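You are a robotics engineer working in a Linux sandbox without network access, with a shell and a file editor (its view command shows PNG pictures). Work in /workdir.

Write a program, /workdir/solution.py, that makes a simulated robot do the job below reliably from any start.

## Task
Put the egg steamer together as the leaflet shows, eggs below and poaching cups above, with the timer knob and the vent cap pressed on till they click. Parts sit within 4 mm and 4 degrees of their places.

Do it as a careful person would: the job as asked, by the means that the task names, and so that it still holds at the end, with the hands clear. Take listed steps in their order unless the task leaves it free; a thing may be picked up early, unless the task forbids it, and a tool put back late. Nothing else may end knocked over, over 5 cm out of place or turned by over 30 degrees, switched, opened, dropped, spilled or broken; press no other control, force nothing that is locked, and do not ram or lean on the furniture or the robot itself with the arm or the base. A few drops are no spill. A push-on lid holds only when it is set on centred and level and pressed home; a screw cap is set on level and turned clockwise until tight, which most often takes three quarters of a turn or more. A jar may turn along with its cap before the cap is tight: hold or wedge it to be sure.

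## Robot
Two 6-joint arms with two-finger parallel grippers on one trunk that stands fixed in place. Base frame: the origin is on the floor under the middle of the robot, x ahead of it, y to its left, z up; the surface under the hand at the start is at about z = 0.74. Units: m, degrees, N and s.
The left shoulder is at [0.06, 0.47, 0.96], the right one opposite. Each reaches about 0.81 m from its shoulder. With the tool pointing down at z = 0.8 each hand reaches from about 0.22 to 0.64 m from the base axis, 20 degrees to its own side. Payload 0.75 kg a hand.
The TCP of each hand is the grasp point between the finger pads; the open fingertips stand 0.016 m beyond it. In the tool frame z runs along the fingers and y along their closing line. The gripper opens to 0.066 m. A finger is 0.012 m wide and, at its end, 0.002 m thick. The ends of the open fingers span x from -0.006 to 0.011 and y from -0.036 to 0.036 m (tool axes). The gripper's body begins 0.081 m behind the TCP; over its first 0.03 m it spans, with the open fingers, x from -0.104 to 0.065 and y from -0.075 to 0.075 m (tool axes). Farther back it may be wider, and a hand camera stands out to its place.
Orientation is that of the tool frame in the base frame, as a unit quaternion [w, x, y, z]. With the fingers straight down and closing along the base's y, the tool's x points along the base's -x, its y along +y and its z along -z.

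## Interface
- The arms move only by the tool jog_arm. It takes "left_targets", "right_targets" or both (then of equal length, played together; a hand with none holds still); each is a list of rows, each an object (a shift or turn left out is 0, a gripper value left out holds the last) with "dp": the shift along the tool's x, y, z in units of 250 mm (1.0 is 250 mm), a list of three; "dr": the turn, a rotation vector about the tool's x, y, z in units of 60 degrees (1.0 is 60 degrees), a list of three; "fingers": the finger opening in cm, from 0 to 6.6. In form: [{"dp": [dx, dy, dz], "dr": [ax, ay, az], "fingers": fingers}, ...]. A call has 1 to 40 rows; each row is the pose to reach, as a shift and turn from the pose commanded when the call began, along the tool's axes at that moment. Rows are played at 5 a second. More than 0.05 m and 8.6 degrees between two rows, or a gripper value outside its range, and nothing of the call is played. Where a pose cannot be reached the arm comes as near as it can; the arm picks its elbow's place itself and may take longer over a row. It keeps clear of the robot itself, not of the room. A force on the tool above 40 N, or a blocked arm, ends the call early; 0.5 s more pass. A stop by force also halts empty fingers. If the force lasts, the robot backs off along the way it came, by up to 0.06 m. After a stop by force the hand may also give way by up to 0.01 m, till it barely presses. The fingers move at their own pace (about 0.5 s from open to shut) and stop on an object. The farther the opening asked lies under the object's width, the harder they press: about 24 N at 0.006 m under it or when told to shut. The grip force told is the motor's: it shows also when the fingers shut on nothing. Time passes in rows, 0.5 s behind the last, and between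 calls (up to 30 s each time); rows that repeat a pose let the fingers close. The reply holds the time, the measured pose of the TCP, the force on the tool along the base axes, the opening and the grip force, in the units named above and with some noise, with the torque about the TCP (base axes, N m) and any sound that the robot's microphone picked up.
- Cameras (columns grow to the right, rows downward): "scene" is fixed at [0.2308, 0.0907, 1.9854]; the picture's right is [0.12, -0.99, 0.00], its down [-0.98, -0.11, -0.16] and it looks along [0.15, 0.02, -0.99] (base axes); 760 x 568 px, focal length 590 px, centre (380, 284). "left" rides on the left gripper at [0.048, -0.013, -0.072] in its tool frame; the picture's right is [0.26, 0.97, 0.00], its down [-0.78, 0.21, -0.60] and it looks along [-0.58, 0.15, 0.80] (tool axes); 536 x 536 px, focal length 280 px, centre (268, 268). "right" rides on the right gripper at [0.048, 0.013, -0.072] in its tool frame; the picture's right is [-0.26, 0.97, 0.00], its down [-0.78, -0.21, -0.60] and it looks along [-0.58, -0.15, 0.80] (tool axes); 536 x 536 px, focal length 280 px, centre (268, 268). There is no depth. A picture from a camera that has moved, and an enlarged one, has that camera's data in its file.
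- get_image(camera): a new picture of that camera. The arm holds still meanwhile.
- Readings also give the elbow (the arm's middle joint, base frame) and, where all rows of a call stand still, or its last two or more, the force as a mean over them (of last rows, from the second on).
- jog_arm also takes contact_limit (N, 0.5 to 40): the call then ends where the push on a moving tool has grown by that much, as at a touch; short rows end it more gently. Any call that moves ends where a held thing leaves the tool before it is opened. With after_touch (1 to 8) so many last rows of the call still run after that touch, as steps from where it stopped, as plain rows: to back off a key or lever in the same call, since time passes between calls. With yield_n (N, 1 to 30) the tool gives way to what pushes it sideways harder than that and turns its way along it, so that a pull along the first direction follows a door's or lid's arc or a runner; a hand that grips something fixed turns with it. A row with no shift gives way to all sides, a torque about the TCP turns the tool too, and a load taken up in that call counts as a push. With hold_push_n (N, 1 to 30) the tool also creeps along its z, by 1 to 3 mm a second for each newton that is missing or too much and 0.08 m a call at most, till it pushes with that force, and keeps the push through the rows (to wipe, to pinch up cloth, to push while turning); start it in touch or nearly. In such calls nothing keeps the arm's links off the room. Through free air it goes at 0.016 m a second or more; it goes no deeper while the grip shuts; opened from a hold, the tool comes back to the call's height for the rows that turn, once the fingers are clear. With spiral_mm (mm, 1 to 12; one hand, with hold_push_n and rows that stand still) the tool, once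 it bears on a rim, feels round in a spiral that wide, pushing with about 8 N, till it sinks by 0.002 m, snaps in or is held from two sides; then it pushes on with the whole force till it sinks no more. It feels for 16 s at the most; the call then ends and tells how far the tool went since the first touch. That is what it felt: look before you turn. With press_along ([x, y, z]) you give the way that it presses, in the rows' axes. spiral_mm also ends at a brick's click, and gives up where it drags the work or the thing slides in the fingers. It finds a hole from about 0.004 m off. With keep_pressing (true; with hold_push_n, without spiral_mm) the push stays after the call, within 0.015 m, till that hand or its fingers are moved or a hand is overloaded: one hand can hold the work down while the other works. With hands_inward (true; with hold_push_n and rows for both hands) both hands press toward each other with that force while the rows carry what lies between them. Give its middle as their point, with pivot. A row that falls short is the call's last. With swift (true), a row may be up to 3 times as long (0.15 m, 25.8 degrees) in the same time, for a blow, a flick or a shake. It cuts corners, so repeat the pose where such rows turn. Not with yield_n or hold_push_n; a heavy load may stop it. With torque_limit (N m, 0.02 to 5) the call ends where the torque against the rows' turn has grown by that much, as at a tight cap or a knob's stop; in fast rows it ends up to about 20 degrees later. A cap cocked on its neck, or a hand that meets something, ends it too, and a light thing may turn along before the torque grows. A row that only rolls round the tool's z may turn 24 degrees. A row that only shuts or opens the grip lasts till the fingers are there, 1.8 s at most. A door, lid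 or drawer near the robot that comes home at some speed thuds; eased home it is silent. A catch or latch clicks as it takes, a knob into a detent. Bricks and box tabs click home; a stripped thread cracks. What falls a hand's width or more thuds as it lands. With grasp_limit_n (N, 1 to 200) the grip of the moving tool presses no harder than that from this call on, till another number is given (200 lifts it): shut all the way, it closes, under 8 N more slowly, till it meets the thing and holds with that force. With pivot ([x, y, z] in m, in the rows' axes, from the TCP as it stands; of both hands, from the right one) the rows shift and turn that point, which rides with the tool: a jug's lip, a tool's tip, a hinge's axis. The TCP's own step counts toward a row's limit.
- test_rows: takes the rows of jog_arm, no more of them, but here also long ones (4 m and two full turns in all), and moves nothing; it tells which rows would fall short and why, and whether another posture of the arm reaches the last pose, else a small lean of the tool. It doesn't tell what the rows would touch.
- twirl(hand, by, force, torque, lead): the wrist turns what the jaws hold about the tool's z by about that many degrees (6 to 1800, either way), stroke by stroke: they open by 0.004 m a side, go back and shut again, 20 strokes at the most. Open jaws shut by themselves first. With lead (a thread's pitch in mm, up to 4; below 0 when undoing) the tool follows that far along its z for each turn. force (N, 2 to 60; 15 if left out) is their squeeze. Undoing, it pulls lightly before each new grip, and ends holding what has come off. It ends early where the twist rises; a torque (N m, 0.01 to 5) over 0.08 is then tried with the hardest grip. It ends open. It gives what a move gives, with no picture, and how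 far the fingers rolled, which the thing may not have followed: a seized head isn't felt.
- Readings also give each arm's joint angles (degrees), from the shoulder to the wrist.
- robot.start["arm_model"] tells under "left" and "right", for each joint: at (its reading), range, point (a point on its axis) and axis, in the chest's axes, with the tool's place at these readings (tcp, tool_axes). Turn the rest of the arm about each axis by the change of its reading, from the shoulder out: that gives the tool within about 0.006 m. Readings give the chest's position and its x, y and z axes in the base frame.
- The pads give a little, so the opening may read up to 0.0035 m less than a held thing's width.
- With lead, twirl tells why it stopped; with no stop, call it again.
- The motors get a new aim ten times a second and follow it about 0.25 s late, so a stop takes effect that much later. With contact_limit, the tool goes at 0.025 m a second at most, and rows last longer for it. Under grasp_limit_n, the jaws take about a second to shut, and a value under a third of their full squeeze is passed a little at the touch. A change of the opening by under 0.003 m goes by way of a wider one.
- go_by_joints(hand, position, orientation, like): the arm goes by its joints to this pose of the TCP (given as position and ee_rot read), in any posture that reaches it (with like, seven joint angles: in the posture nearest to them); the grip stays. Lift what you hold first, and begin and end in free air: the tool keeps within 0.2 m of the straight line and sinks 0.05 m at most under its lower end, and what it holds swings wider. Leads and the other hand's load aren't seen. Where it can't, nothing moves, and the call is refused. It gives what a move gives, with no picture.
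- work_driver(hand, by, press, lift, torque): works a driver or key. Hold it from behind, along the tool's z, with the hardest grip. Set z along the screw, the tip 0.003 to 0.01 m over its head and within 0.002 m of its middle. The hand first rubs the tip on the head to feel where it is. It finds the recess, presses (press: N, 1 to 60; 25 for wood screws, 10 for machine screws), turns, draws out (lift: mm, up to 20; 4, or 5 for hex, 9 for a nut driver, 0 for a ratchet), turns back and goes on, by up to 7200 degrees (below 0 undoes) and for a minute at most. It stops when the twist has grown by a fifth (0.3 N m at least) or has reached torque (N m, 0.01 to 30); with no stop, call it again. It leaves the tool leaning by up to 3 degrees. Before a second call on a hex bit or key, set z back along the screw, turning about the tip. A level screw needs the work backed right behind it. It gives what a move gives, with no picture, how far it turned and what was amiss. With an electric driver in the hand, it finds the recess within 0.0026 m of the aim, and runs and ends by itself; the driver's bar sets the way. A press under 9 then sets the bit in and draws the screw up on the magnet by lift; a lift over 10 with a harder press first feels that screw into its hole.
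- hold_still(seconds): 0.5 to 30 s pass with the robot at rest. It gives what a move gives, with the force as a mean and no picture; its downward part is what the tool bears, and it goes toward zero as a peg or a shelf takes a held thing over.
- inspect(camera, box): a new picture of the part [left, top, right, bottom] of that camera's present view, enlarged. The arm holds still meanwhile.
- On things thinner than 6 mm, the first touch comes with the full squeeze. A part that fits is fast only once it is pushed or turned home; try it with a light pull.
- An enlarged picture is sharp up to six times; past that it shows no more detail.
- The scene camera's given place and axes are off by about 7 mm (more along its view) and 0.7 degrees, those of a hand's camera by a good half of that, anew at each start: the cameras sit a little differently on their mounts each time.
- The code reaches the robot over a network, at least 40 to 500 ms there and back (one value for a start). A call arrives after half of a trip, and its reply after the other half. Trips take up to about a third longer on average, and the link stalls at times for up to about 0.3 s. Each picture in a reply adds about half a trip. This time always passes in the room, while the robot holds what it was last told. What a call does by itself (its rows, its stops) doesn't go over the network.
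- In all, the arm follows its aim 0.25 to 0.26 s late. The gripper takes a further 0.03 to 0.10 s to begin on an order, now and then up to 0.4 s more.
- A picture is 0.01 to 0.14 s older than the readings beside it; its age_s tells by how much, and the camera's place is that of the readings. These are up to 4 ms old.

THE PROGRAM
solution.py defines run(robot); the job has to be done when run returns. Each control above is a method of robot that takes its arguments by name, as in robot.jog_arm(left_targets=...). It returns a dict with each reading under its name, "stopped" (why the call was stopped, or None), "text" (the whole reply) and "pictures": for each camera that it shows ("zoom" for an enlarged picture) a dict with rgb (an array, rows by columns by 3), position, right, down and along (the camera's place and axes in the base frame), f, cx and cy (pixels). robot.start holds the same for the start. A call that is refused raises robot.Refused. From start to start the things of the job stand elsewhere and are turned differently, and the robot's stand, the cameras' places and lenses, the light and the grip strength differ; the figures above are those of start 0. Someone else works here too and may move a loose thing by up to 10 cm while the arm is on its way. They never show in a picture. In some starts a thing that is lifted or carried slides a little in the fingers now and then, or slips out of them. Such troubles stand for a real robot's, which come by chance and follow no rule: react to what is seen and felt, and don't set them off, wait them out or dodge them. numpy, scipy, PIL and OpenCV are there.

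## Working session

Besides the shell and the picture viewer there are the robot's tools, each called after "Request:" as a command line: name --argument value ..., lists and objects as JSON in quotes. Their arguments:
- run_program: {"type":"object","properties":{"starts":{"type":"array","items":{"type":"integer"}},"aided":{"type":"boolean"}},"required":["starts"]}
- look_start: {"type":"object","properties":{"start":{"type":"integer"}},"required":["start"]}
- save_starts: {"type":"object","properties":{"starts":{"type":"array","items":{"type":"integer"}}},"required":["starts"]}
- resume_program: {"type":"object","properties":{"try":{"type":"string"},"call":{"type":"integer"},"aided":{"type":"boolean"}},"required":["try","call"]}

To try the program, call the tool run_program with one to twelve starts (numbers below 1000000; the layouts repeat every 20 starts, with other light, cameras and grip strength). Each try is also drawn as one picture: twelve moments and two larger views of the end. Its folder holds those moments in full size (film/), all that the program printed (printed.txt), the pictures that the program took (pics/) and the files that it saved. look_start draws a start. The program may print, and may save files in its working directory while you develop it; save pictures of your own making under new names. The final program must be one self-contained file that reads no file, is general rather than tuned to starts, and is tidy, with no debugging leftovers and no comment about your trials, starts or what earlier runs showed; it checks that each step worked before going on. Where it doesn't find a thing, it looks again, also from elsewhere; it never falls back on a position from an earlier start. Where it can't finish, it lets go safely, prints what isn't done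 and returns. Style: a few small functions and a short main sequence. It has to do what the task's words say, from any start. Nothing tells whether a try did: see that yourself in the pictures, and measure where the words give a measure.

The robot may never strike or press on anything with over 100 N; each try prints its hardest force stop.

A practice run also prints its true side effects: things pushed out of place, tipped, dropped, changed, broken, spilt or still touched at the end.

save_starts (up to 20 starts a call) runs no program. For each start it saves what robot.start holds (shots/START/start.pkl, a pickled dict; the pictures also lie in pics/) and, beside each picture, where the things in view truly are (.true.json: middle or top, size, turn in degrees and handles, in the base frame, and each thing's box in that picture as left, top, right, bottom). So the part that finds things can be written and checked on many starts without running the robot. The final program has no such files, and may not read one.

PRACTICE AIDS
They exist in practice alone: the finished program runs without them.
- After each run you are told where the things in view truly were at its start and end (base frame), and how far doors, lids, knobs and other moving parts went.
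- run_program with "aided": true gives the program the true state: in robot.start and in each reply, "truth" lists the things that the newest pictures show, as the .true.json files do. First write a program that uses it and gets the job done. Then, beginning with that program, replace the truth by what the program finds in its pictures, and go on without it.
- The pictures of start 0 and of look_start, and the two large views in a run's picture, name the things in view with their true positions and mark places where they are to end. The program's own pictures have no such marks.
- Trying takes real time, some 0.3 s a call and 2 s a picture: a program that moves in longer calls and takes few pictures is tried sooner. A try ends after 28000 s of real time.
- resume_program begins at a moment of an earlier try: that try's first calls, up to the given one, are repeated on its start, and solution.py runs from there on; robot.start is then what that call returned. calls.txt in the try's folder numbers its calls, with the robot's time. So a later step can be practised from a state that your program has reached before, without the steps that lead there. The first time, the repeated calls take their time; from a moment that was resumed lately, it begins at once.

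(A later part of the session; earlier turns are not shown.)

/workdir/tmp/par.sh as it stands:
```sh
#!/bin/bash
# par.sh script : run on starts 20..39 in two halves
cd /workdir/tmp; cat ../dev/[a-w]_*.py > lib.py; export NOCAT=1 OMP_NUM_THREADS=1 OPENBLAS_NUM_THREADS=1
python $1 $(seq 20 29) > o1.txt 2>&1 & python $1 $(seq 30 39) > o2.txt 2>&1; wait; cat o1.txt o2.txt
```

View /workdir/tmp/a.png

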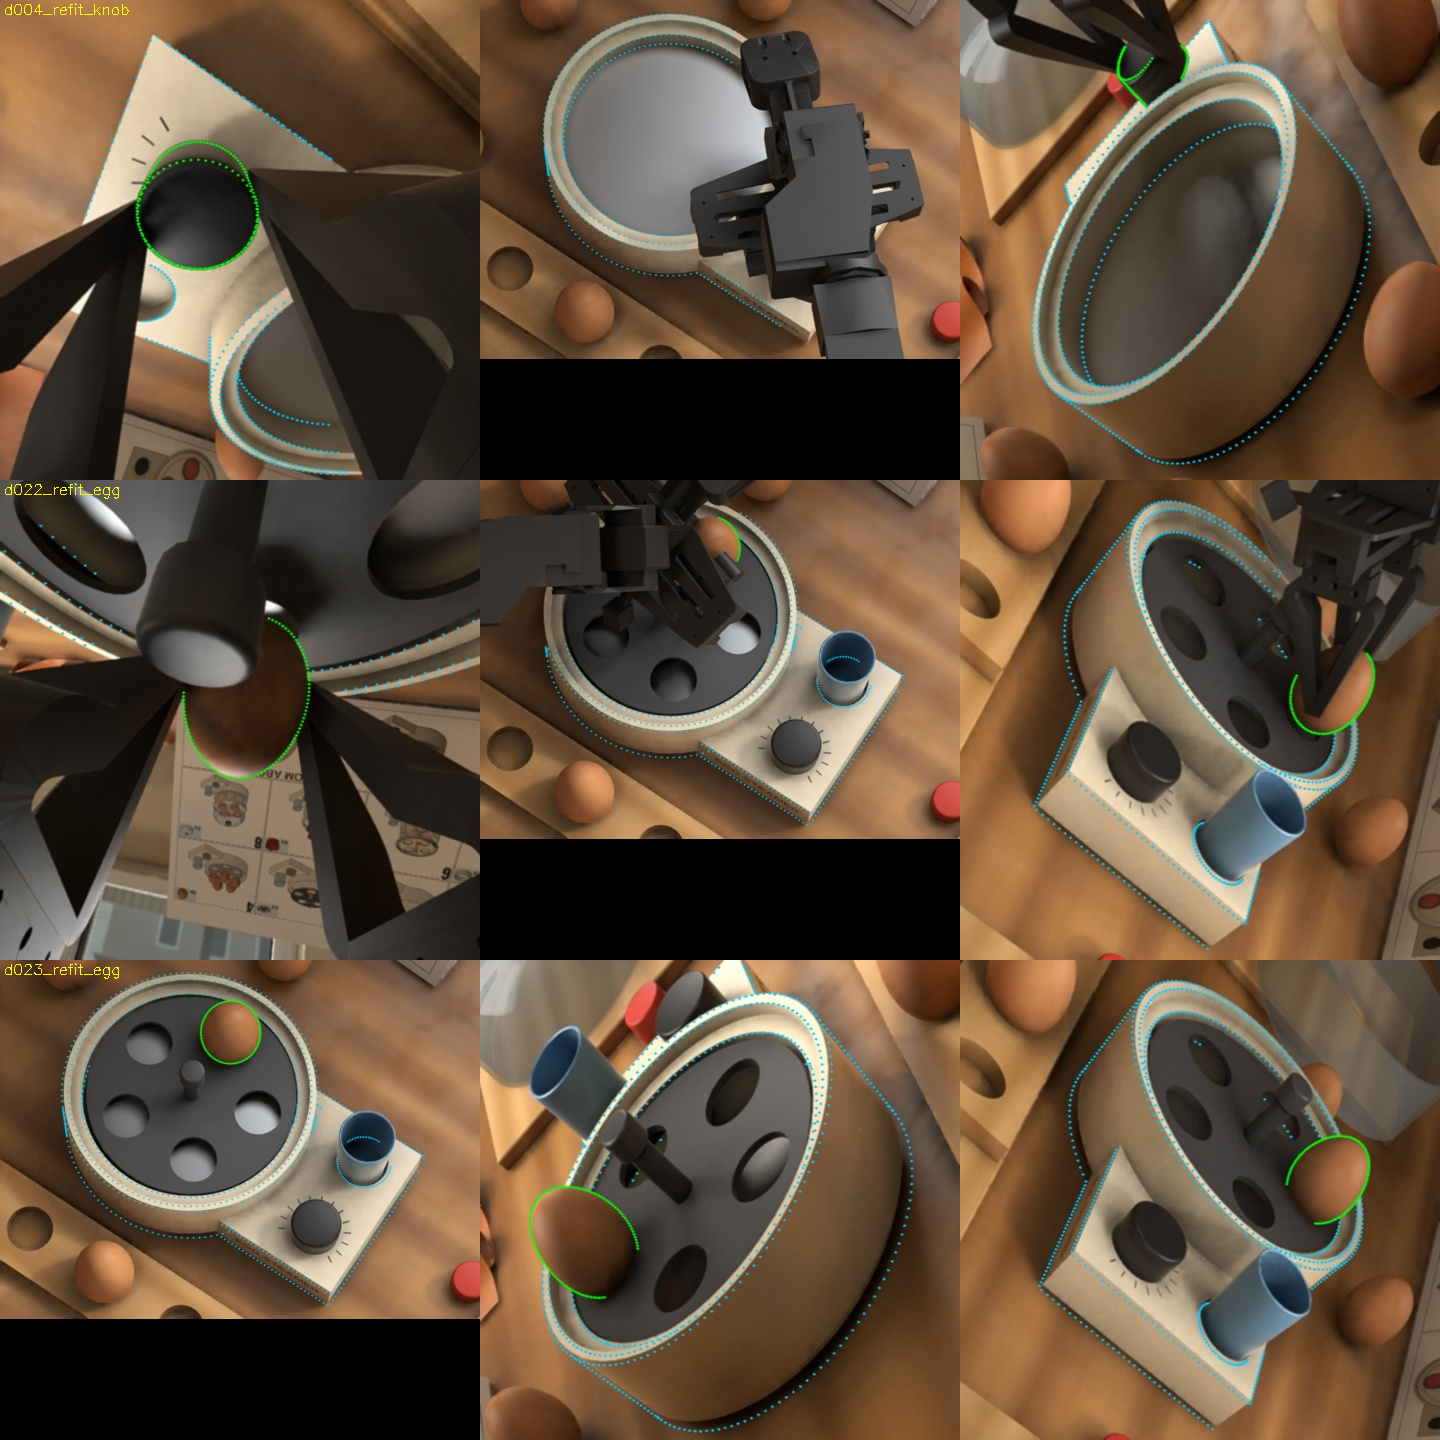

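```bash
cd /workdir; cat mk.sh; wc -l dev/*.py; cat tmp/lg.sh; cat tmp/short.py; cat tmp/ed.py; cat par.sh
```

```text
#!/bin/bash
cd /workdir; if [ "$1" = final ]; then cat dev/[a-w]_*.py > solution.py; else cat dev/[a-w]_*.py dev/z_debug.py $2 > solution.py; fi; python -c "import ast;ast.parse(open('/workdir/solution.py').read())"; wc -l solution.py
   105 dev/a_math.py
   159 dev/b_shape.py
   118 dev/c_parts.py
   209 dev/d_vision.py
   246 dev/e_arm.py
    83 dev/f_room.py
   130 dev/g_sight.py
   135 dev/h_find.py
   138 dev/i_bench.py
   242 dev/j_plan.py
   201 dev/k_act.py
    31 dev/x1.py
    31 dev/x2.py
    21 dev/x3.py
    74 dev/x4.py
    22 dev/x5.py
    15 dev/x6.py
    46 dev/x7.py
    16 dev/x8.py
    56 dev/x_lib.py
   118 dev/z_debug.py
  2196 total
#!/bin/bash
grep -v "joints allow a turn about the tool's z of: \[[-0-9., ]*\]\"\] None" /workdir/runs/$1/out.txt | grep -E "${2:-PICK|PLACE|CHECK|PRINT|TEXT|Error|File|END}" | sed -E "s/\"(left|right) joints allow[^\"]*\",? ?//; s/  +/ /g; s/\[ /[/g" | cut -c1-${3:-170}

@hook(GL,'press_home')
def _(old,b,t):
    try: old(b,t)
    except Setback as e: say('PRESS FAILED',e)
@hook(GL,'carry')
def _(old,b,r):
    DBG['c']=DBG.get('c',0)+1
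    if DBG['c']>4: raise Setback('enough')
    old(b,r)
import os
os.chdir('/workdir/dev')
def sub(f,a,b):
    s=open(f).read();assert s.count(a)==1,(f,a,s.count(a));open(f,'w').write(s.replace(a,b))
def cut(f,a,b,new):
    s=open(f).read();i=s.index(a);j=s.index(b,i+1) if b else len(s);open(f,'w').write(s[:i]+new+s[j:])cat: par.sh: No such file or directory
```

```bash
cd /workdir; cat dev/a_math.py dev/b_shape.py dev/c_parts.py
```

```text
"""Assembles the egg steamer in the leaflet's order. Lengths are in mm, angles in degrees."""
import collections
import contextlib
import functools
import itertools

import cv2
import numpy as np
from scipy.linalg import block_diag
from scipy.spatial import ConvexHull
from scipy.spatial.transform import Rotation

# ---------------------------------------------------------------- poses

UP = np.array([0.0, 0.0, 1.0])
norm = np.linalg.norm


def unit(v):
    return v / np.maximum(norm(v, axis=-1, keepdims=True), 1e-9)


def turn(vector):
    """Pose that turns about a rotation vector."""
    pose = np.eye(4)
    pose[:3, :3] = cv2.Rodrigues(np.radians(np.asarray(vector, float)))[0]
    return pose


def shift(*vector):
    pose = np.eye(4)
    pose[:3, 3] = np.ravel(vector)
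    return pose


def rot_y(angle):
    return turn([0, angle, 0])


def rot_z(angle):
    return turn([0, 0, angle])


def inv(pose):
    back = np.eye(4)
    back[:3, :3] = pose[:3, :3].T
    back[:3, 3] = -pose[:3, 3] @ pose[:3, :3]
    return back


def apply(pose, points):
    return np.asarray(points) @ pose[:3, :3].T + pose[:3, 3]


def from_twist(twist):
    """Pose from a shift (first three) and a rotation vector (last three)."""
    return shift(twist[:3]) @ turn(twist[3:])


def to_twist(pose):
    return np.r_[pose[:3, 3], Rotation.from_matrix(pose[:3, :3]).as_rotvec(degrees=True)]


def between(a, b, share):
    step = to_twist(inv(a) @ b)
    return a @ from_twist(step * share)


def angle_between(a, b):
    return np.degrees(np.arctan2(norm(np.cross(a, b)), np.dot(a, b)))


def swing(a, b):
    """Shortest turn that takes direction a to direction b."""
    return turn(unit(np.cross(a, b) + [1e-8, 0, 0]) * angle_between(a, b))


def heading(v):
    return np.degrees(np.arctan2(v[1], v[0]))


def polar(radius, angle, z=0.0):
    a = np.radians(angle)
    return np.stack(np.broadcast_arrays(radius * np.cos(a), radius * np.sin(a), z), -1)


def tilt(pose):
    return angle_between(pose[:3, 2], UP)


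def circle(radius, count, z=0.0):
    return polar(radius, np.arange(count) * 360 / count, z)


def subdivided(corners, pitch):
    """A polyline with points put in so that no coordinate steps by more than pitch."""
    corners = np.array(corners, float)
    pieces = [np.linspace(a, b, int(np.max(np.abs(b - a) / pitch)) + 2)[1:] for a, b in zip(corners, corners[1:])]
    return np.vstack([corners[:1], *pieces])


def eased(count):
    return (1 - np.cos(np.pi * np.arange(1, count + 1) / count)) / 2


# ---------------------------------------------------------------- shapes

class Lathe:
    """Solid of revolution from a closed (radius, height) outline, kept as a distance table."""
    CELL = 0.2
    PAD = 25.0

    def __init__(self, outline, at=(0, 0)):
        outline = np.array(outline, float)
        self.at = np.array(at, float)
        self.low = np.array([0.0, outline[:, 1].min() - self.PAD])
        self.high = outline.max(0) + self.PAD
        columns, rows = ((self.high - self.low) / self.CELL).astype(int) + 2
        solid = np.zeros((rows, columns), np.uint8)
        cv2.fillPoly(solid, [np.int32((outline - self.low) / self.CELL * 16)], 1, shift=4)
        self.table = self.CELL * (cv2.distanceTransform(1 - solid, cv2.DIST_L2, 0)
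                                  - cv2.distanceTransform(solid, cv2.DIST_L2, 0) + solid)
        pitch = max(7, outline[:, 0].max() / 5)
        corners = cv2.approxPolyDP(np.float32(outline), 0.3, True)[:, 0]
        self.skin = np.vstack([circle(r, int(2 * np.pi * r / pitch) + 1, z) + [*at, 0]
                               for r, z in subdivided([*corners, corners[0]], 1.5 * pitch)[1:]])

    def __call__(self, p):
        r, z = np.hypot(p[..., 0] - self.at[0], p[..., 1] - self.at[1]), p[..., 2]
        near_r, near_z = np.minimum(r, self.high[0]), np.clip(z, self.low[1], self.high[1])
        row = ((near_z - self.low[1]) / self.CELL + 0.5).astype(int)
        column = (near_r / self.CELL + 0.5).astype(int)
        return self.table[row, column] + np.hypot(r - near_r, z - near_z)


class Block:
    """Convex solid through rectangular sections (z, x0, x1, y0, y1)."""

    def __init__(self, sections, pitch=50):
        corners = [(x, y, z) for z, x0, x1, y0, y1 in sections for x in (x0, x1) for y in (y0, y1)]
        self.planes = np.unique(ConvexHull(corners).equations.round(4), axis=0)
        self.skin = np.vstack([subdivided([(x0, y0, z), (x1, y0, z), (x1, y1, z), (x0, y1, z), (x0, y0, z)], pitch)[1:]
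                               for z, x0, x1, y0, y1 in subdivided(sections, pitch)])

    def __call__(self, p):
        return (p @ self.planes[:, :3].T + self.planes[:, 3]).max(-1)


def box(xs, ys, zs, pitch=50):
    return Block([(z, *xs, *ys) for z in zs], pitch)


def rod(radius, bottom, top, at=(0, 0)):
    return Lathe([(0, bottom), (radius, bottom), (radius, top), (0, top)], at)


# An edge maps the eye's place to rows of: point, tangent, outward direction, colour cue.
# The cue weighs the step in log RGB from the outer to the inner side; it has to come out positive.

ANY = (0, 0, 0)
LIGHTER = (6, 6, 6)
REDDER = (5, -5, 0)
BLUER = (-8, 0, 8)
GREYER = (-16, 0, 16)


def edge_rows(points, tangents, outward, cue):
    return np.hstack(np.broadcast_arrays(points, tangents, outward, np.array(cue, float)))


def rim(radius, z, cue, out=(1, 0), at=(0, 0)):
    """A level circle; out is its outward direction as (radial, vertical)."""
    angles = np.linspace(0, 360, int(14 * np.sqrt(round(radius))), endpoint=False)
    rows = edge_rows(polar(radius, angles, z) + [at[0], at[1], 0], polar(1, angles + 90),
                     polar(out[0], angles, out[1]), cue)
    return lambda eye: rows


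def hole(radius, z, cue, at=(0, 0)):
    return rim(radius, z, cue, (-1, 0), at)


def line(a, b, cue=ANY, out=UP):
    a, b = np.array(a, float), np.array(b, float)
    count = int(3 * np.sqrt(round(norm(b - a)))) + 1
    rows = edge_rows(a + (np.arange(count)[:, None] + 0.5) / count * (b - a), unit(b - a), out, cue)
    return lambda eye: rows


def flanks(radius, bottom, top, cue, at=(0, 0)):
    """The two contour lines of an upright cylinder."""
    centre = np.array([at[0], at[1], 0.0])

    def edge(eye):
        eye = eye - centre
        if norm(eye[:2]) < 1.02 * radius:
            return np.empty((0, 12))
        angles = heading(eye) + np.degrees(np.arccos(radius / norm(eye[:2]))) * np.array([1, -1])
        return np.vstack([line(centre + polar(radius, a, bottom), centre + polar(radius, a, top),
                               cue, polar(1, a))(eye) for a in angles])
    return edge


def contour(profile, cue, count=120):
    """The outline of a convex solid of revolution."""
    profile = np.array(profile, float)
    cloud = polar(profile[:, :1], np.arange(0, 360, 4), profile[:, 1:]).reshape(-1, 3)
    middle = cloud.mean(0)

    def edge(eye):
        rays = (cloud - eye) @ swing(UP, middle - eye)[:3, :3]
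        flat = np.float32(1000 * rays[:, :2] / np.maximum(rays[:, 2:], 1))
        order = cv2.convexHull(flat, returnPoints=False).ravel()
        order = np.r_[order, order[0]]
        run = np.r_[0, np.cumsum(norm(np.diff(flat[order], axis=0), axis=1))]

        def along(offset):
            stations = (np.arange(count) + offset) % count / count * run[-1]
            return np.stack([np.interp(stations, run, c) for c in cloud[order].T], -1)
        points = along(0)
        return edge_rows(points, unit(unit(along(0.7) - eye) - unit(along(-0.7) - eye)),
                         unit(points - middle), cue)
    return edge


class Shape:
    """Solids less cuts, with the bold edges that find it in a picture and the details that pin it down."""

    def __init__(self, solids, edges=(), details=(), cuts=(), clear=False):
        self.solids, self.edges, self.details, self.cuts, self.clear = solids, edges, details, cuts, clear
        self.skin = np.vstack([solid.skin for solid in solids])
        self.centre = (self.skin.min(0) + self.skin.max(0)) / 2
        self.radius = norm(self.skin - self.centre, axis=1).max()

    def distance(self, points):
        gap = self.solids[0](points)
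        for solid in self.solids[1:]:
            gap = np.minimum(gap, solid(points))
        for cut in self.cuts:
            gap = np.maximum(gap, -cut(points))
        return gap

    def outline(self, eye, rough):
        return np.vstack([edge(eye) for edge in (self.edges if rough else [*self.edges, *self.details])])

    def hides(self, points, eye, margin=-0.3):
        """Which of the points this solid hides from the eye."""
        rays, towards = unit(eye - points), self.centre - points
        nearest = (rays * towards).sum(1)
        half = np.sqrt(np.maximum((self.radius + 3) ** 2 - (towards ** 2).sum(1) + nearest ** 2, 0))
        run, end = np.maximum(nearest - half, 0.8), np.minimum(nearest + half, norm(eye - points, axis=1) - 15)
        hidden = np.zeros(len(points), bool)
        active = np.flatnonzero((run < end) & (not self.clear))
        for step in range(50):
            if not len(active):
                break
            gap = self.distance(points[active] + rays[active] * run[active, None])
            gap -= np.minimum(margin, 0.2 * run[active] - 0.3 - max(margin, 0))
            hidden[active] = gap < 0
            run[active] += np.maximum(gap, 0.6 + 0.02 * step)
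            active = active[(gap >= 0) & (run[active] < end[active])]
        return hidden


# ---------------------------------------------------------------- the kit and the hand

TABLE = 740.0
BOARD = 10.0
WELL, SPINDLE = (128, 34), (128, -30)
RACK_HOLES = polar(49.3, 18 + 72 * np.arange(5))[:, :2]
TIER_POCKETS = polar(50, 90 * np.arange(4))[:, :2]
HOLDER_HOLES = [(0, 66 * k) for k in range(-2, 3)]
EGG_SINK = 9.5
ARC = np.linspace(0, np.pi, 41)
EGG_PROFILE = np.c_[21.2 * np.sin(ARC) * (1 + 0.088 * np.cos(ARC)), 28.5 * (1 - np.cos(ARC))]


def frame_lines(xs, ys, z, cue):
    return ([line((x, ys[0], z), (x, ys[1], z), cue, (s, 0, 0)) for x, s in zip(xs, (-1, 1))]
            + [line((xs[0], y, z), (xs[1], y, z), cue, (0, s, 0)) for y, s in zip(ys, (-1, 1))])


def base_shape():
    bowl = Lathe([(0, 3), (91, 3), (91, 65), (86.3, 65), (86.3, 58), (77.7, 58), (77.7, 40.5), (0, 40.5)])
    edges = [rim(91, 65, LIGHTER), hole(86.3, 65, LIGHTER), hole(77.7, 58, ANY), rim(77.7, 40.5, ANY),
             rim(91, 3, ANY), flanks(91, 3, 65, ANY)]
    details = frame_lines((68, 162), (-62, 62), 34, LIGHTER)[1:] + frame_lines((68, 162), (-62, 62), 3, ANY)[1:]
    return Shape([bowl, box((80, 162), (-62, 62), (3, 34)), rod(2.7, 30, 44.2, SPINDLE)], edges,
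                 details + [hole(19.15, 34, LIGHTER, WELL)], [rod(19.15, 22, 40, WELL)])


def handle_edges(foot, head, top):
    return [flanks(5.8, foot, head, ANY), contour([(8.6, head), (8.6, top - 1.2), (7.4, top)], ANY, 60)]


def rack_shape():
    body = Lathe([(0, 13), (74.9, 13), (74.9, 17), (5.8, 17), (5.8, 49.4), (8.6, 49.4), (8.6, 62), (0, 62)])
    details = handle_edges(17, 49.4, 62) + [hole(16.6, z, ANY, at) for at in RACK_HOLES for z in (13, 17)]
    return Shape([body, *[rod(3, 0, 14, at[:2]) for at in polar(67, 54 + 72 * np.arange(5))]],
                 [contour([(74.9, 13), (74.9, 17)], ANY, 160)], details, [rod(16.6, -5, 25, at) for at in RACK_HOLES])


def tier_shape():
    body = Lathe([(0, 0), (80.7, 0), (80.7, 7), (91, 7), (91, 18), (86.2, 18), (86.2, 11), (78.5, 11),
                  (78.5, 17), (5.8, 17), (5.8, 42), (8.6, 42), (8.6, 56), (0, 56)])
    edges = [rim(91, 18, LIGHTER), hole(86.2, 18, LIGHTER), rim(78.5, 17, LIGHTER), rim(91, 7, ANY)]
    details = handle_edges(17, 42, 56) + [hole(21.3, 17, LIGHTER, at) for at in TIER_POCKETS]
    return Shape([body], edges, details, [rod(21.3, 7, 25, at) for at in TIER_POCKETS])


def ring_shape():
    edges = [rim(r, z, GREYER, (0, out)) for r in (82, 85) for z, out in ((0, -1), (60, 1))]
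    return Shape([Lathe([(82, 0), (85, 0), (85, 60), (82, 60)])], edges + [flanks(85, 0, 60, GREYER)], clear=True)


def lid_shape():
    def dome(radius, top):
        return [(radius, 0), *np.c_[radius * np.cos(ARC[:19]), 30.3 + (top - 30.3) * np.sin(ARC[:19])]]
    body = Lathe(dome(85, 68) + [(15.7, 67), (15.7, 85), (6.2, 85), (6.2, 93), (0, 93), (0, 64)] + dome(82, 64)[::-1])
    edges = [contour(dome(85, 68), GREYER, 200), rim(81.6, 0, GREYER, (0, -1)),
             contour([(15.7, 66.8), (15.7, 85)], ANY), contour([(6.2, 85), (6.2, 92), (5.2, 93)], ANY, 40)]
    return Shape([body], edges, clear=True)


def vessel_shape(foot, lip, height, cue):
    body = Lathe([(0, 0), (foot, 0), (lip, height), (lip - 1.5, height), (foot - 1.5, 2), (0, 2)])
    profile = [(foot - 1.4, 0), (foot + 0.1, 1.6), (lip, height - 0.7), (lip - 0.5, height)]
    return Shape([body], [contour(profile, cue, 130), hole(lip - 1.5, height - 0.2, LIGHTER)])


def button_shape(radius, height, cue):
    profile = [(radius, 0), (radius, height - 1.2), (radius - 1.2, height)]
    return Shape([Lathe([(0, 0), *profile, (0, height)])], [contour(profile, cue)], [rim(radius - 0.4, height - 0.4, ANY)])


def tray_shape():
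    edges = frame_lines((-31, 31), (-165, 165), 22, ANY) + frame_lines((-100, 31), (-272.5, 165.5), BOARD, ANY)
    return Shape([box((-31, 31), (-165, 165), (-22, 22)), box((-100, 31), (-272.5, 165.5), (-22, BOARD))],
                 edges + [hole(16.6, 22, LIGHTER, at) for at in HOLDER_HOLES],
                 cuts=[rod(16.6, BOARD, 30, at) for at in HOLDER_HOLES])


def leaflet_shape():
    sides = [line((0, y, 4.5), (110, y, 195), GREYER, (0, y, 0)) for y in (-210, 210)]
    return Shape([Block([(0, -3, 150, -210, 210), (262, 148, 152, -210, 210)], 200)],
                 [line((0, -210, 4.5), (0, 210, 4.5), GREYER, (-1, 0, 0)), *sides], clear=True)


SHAPES = {
    "base": base_shape(), "rack": rack_shape(), "tier": tier_shape(), "ring": ring_shape(), "lid": lid_shape(),
    "beaker": vessel_shape(17.8, 20, 60, BLUER), "cup": vessel_shape(19.4, 23.9, 30, REDDER),
    "knob": button_shape(17.2, 20, ANY), "cap": button_shape(14, 16, REDDER),
    "egg": Shape([Lathe(EGG_PROFILE)], [contour(EGG_PROFILE, ANY)]), "tray": tray_shape(),
    "board": Shape([box((-194, 194), (-99, 99), (-22, BOARD))], frame_lines((-194, 194), (-99, 99), BOARD, LIGHTER)),
    "leaflet": leaflet_shape(),
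    "trunk": Shape([box((-100, 190), (-600, 600), (600, 840), 600)], clear=True),
    "clutter": Shape([box((200, 720), (-620, 620), (TABLE, TABLE + 105), 600)], clear=True),
}
MIDDLE = {"base": 50, "rack": 20, "tier": 17, "ring": 30, "lid": 45, "beaker": 30, "cup": 15, "knob": 10,
          "cap": 8, "egg": 28, "tray": 15, "board": 10, "leaflet": 5, "trunk": 0, "clutter": 0}
SYMMETRY = {"base": 360, "rack": 72, "tier": 90, "tray": 360, "board": 180, "leaflet": 360}  # all others are round

FINGER_TIP = 15.5
FINGER_SLANT = 0.085
FINGER_SECTIONS = ((FINGER_TIP, -2.3, 8.2, 2), (-40, -22.5, 20, 24), (-54, -28, 28, 26.5), (-73, -21, 21, 26.5))
HAND_BOXES = (((-26, 26), (-78, 78), (-105, -71)), ((26, 67), (-26, 26), (-93, -68)),
              ((-114, -60), (-24, 24), (-140, -88)), ((-60, 22), (-20, 20), (-140, -100)),
              ((-44, 44), (-37, 37), (-245, -138)))
LINK_SHAPE = Shape([box((-32, 32), (-38, 38), (-30, 330), 40)])


@functools.cache
def fingers_shape(opening):
    return Shape([Block([(z, x0, x1, side * (opening / 2 + FINGER_SLANT * (FINGER_TIP - z)), side * (opening / 2 + back))
                         for z, x0, x1, back in FINGER_SECTIONS], 7) for side in (-1, 1)])


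@functools.cache
def hand_shape(opening):
    return Shape(fingers_shape(opening).solids + [box(*spans, 15) for spans in HAND_BOXES])
```

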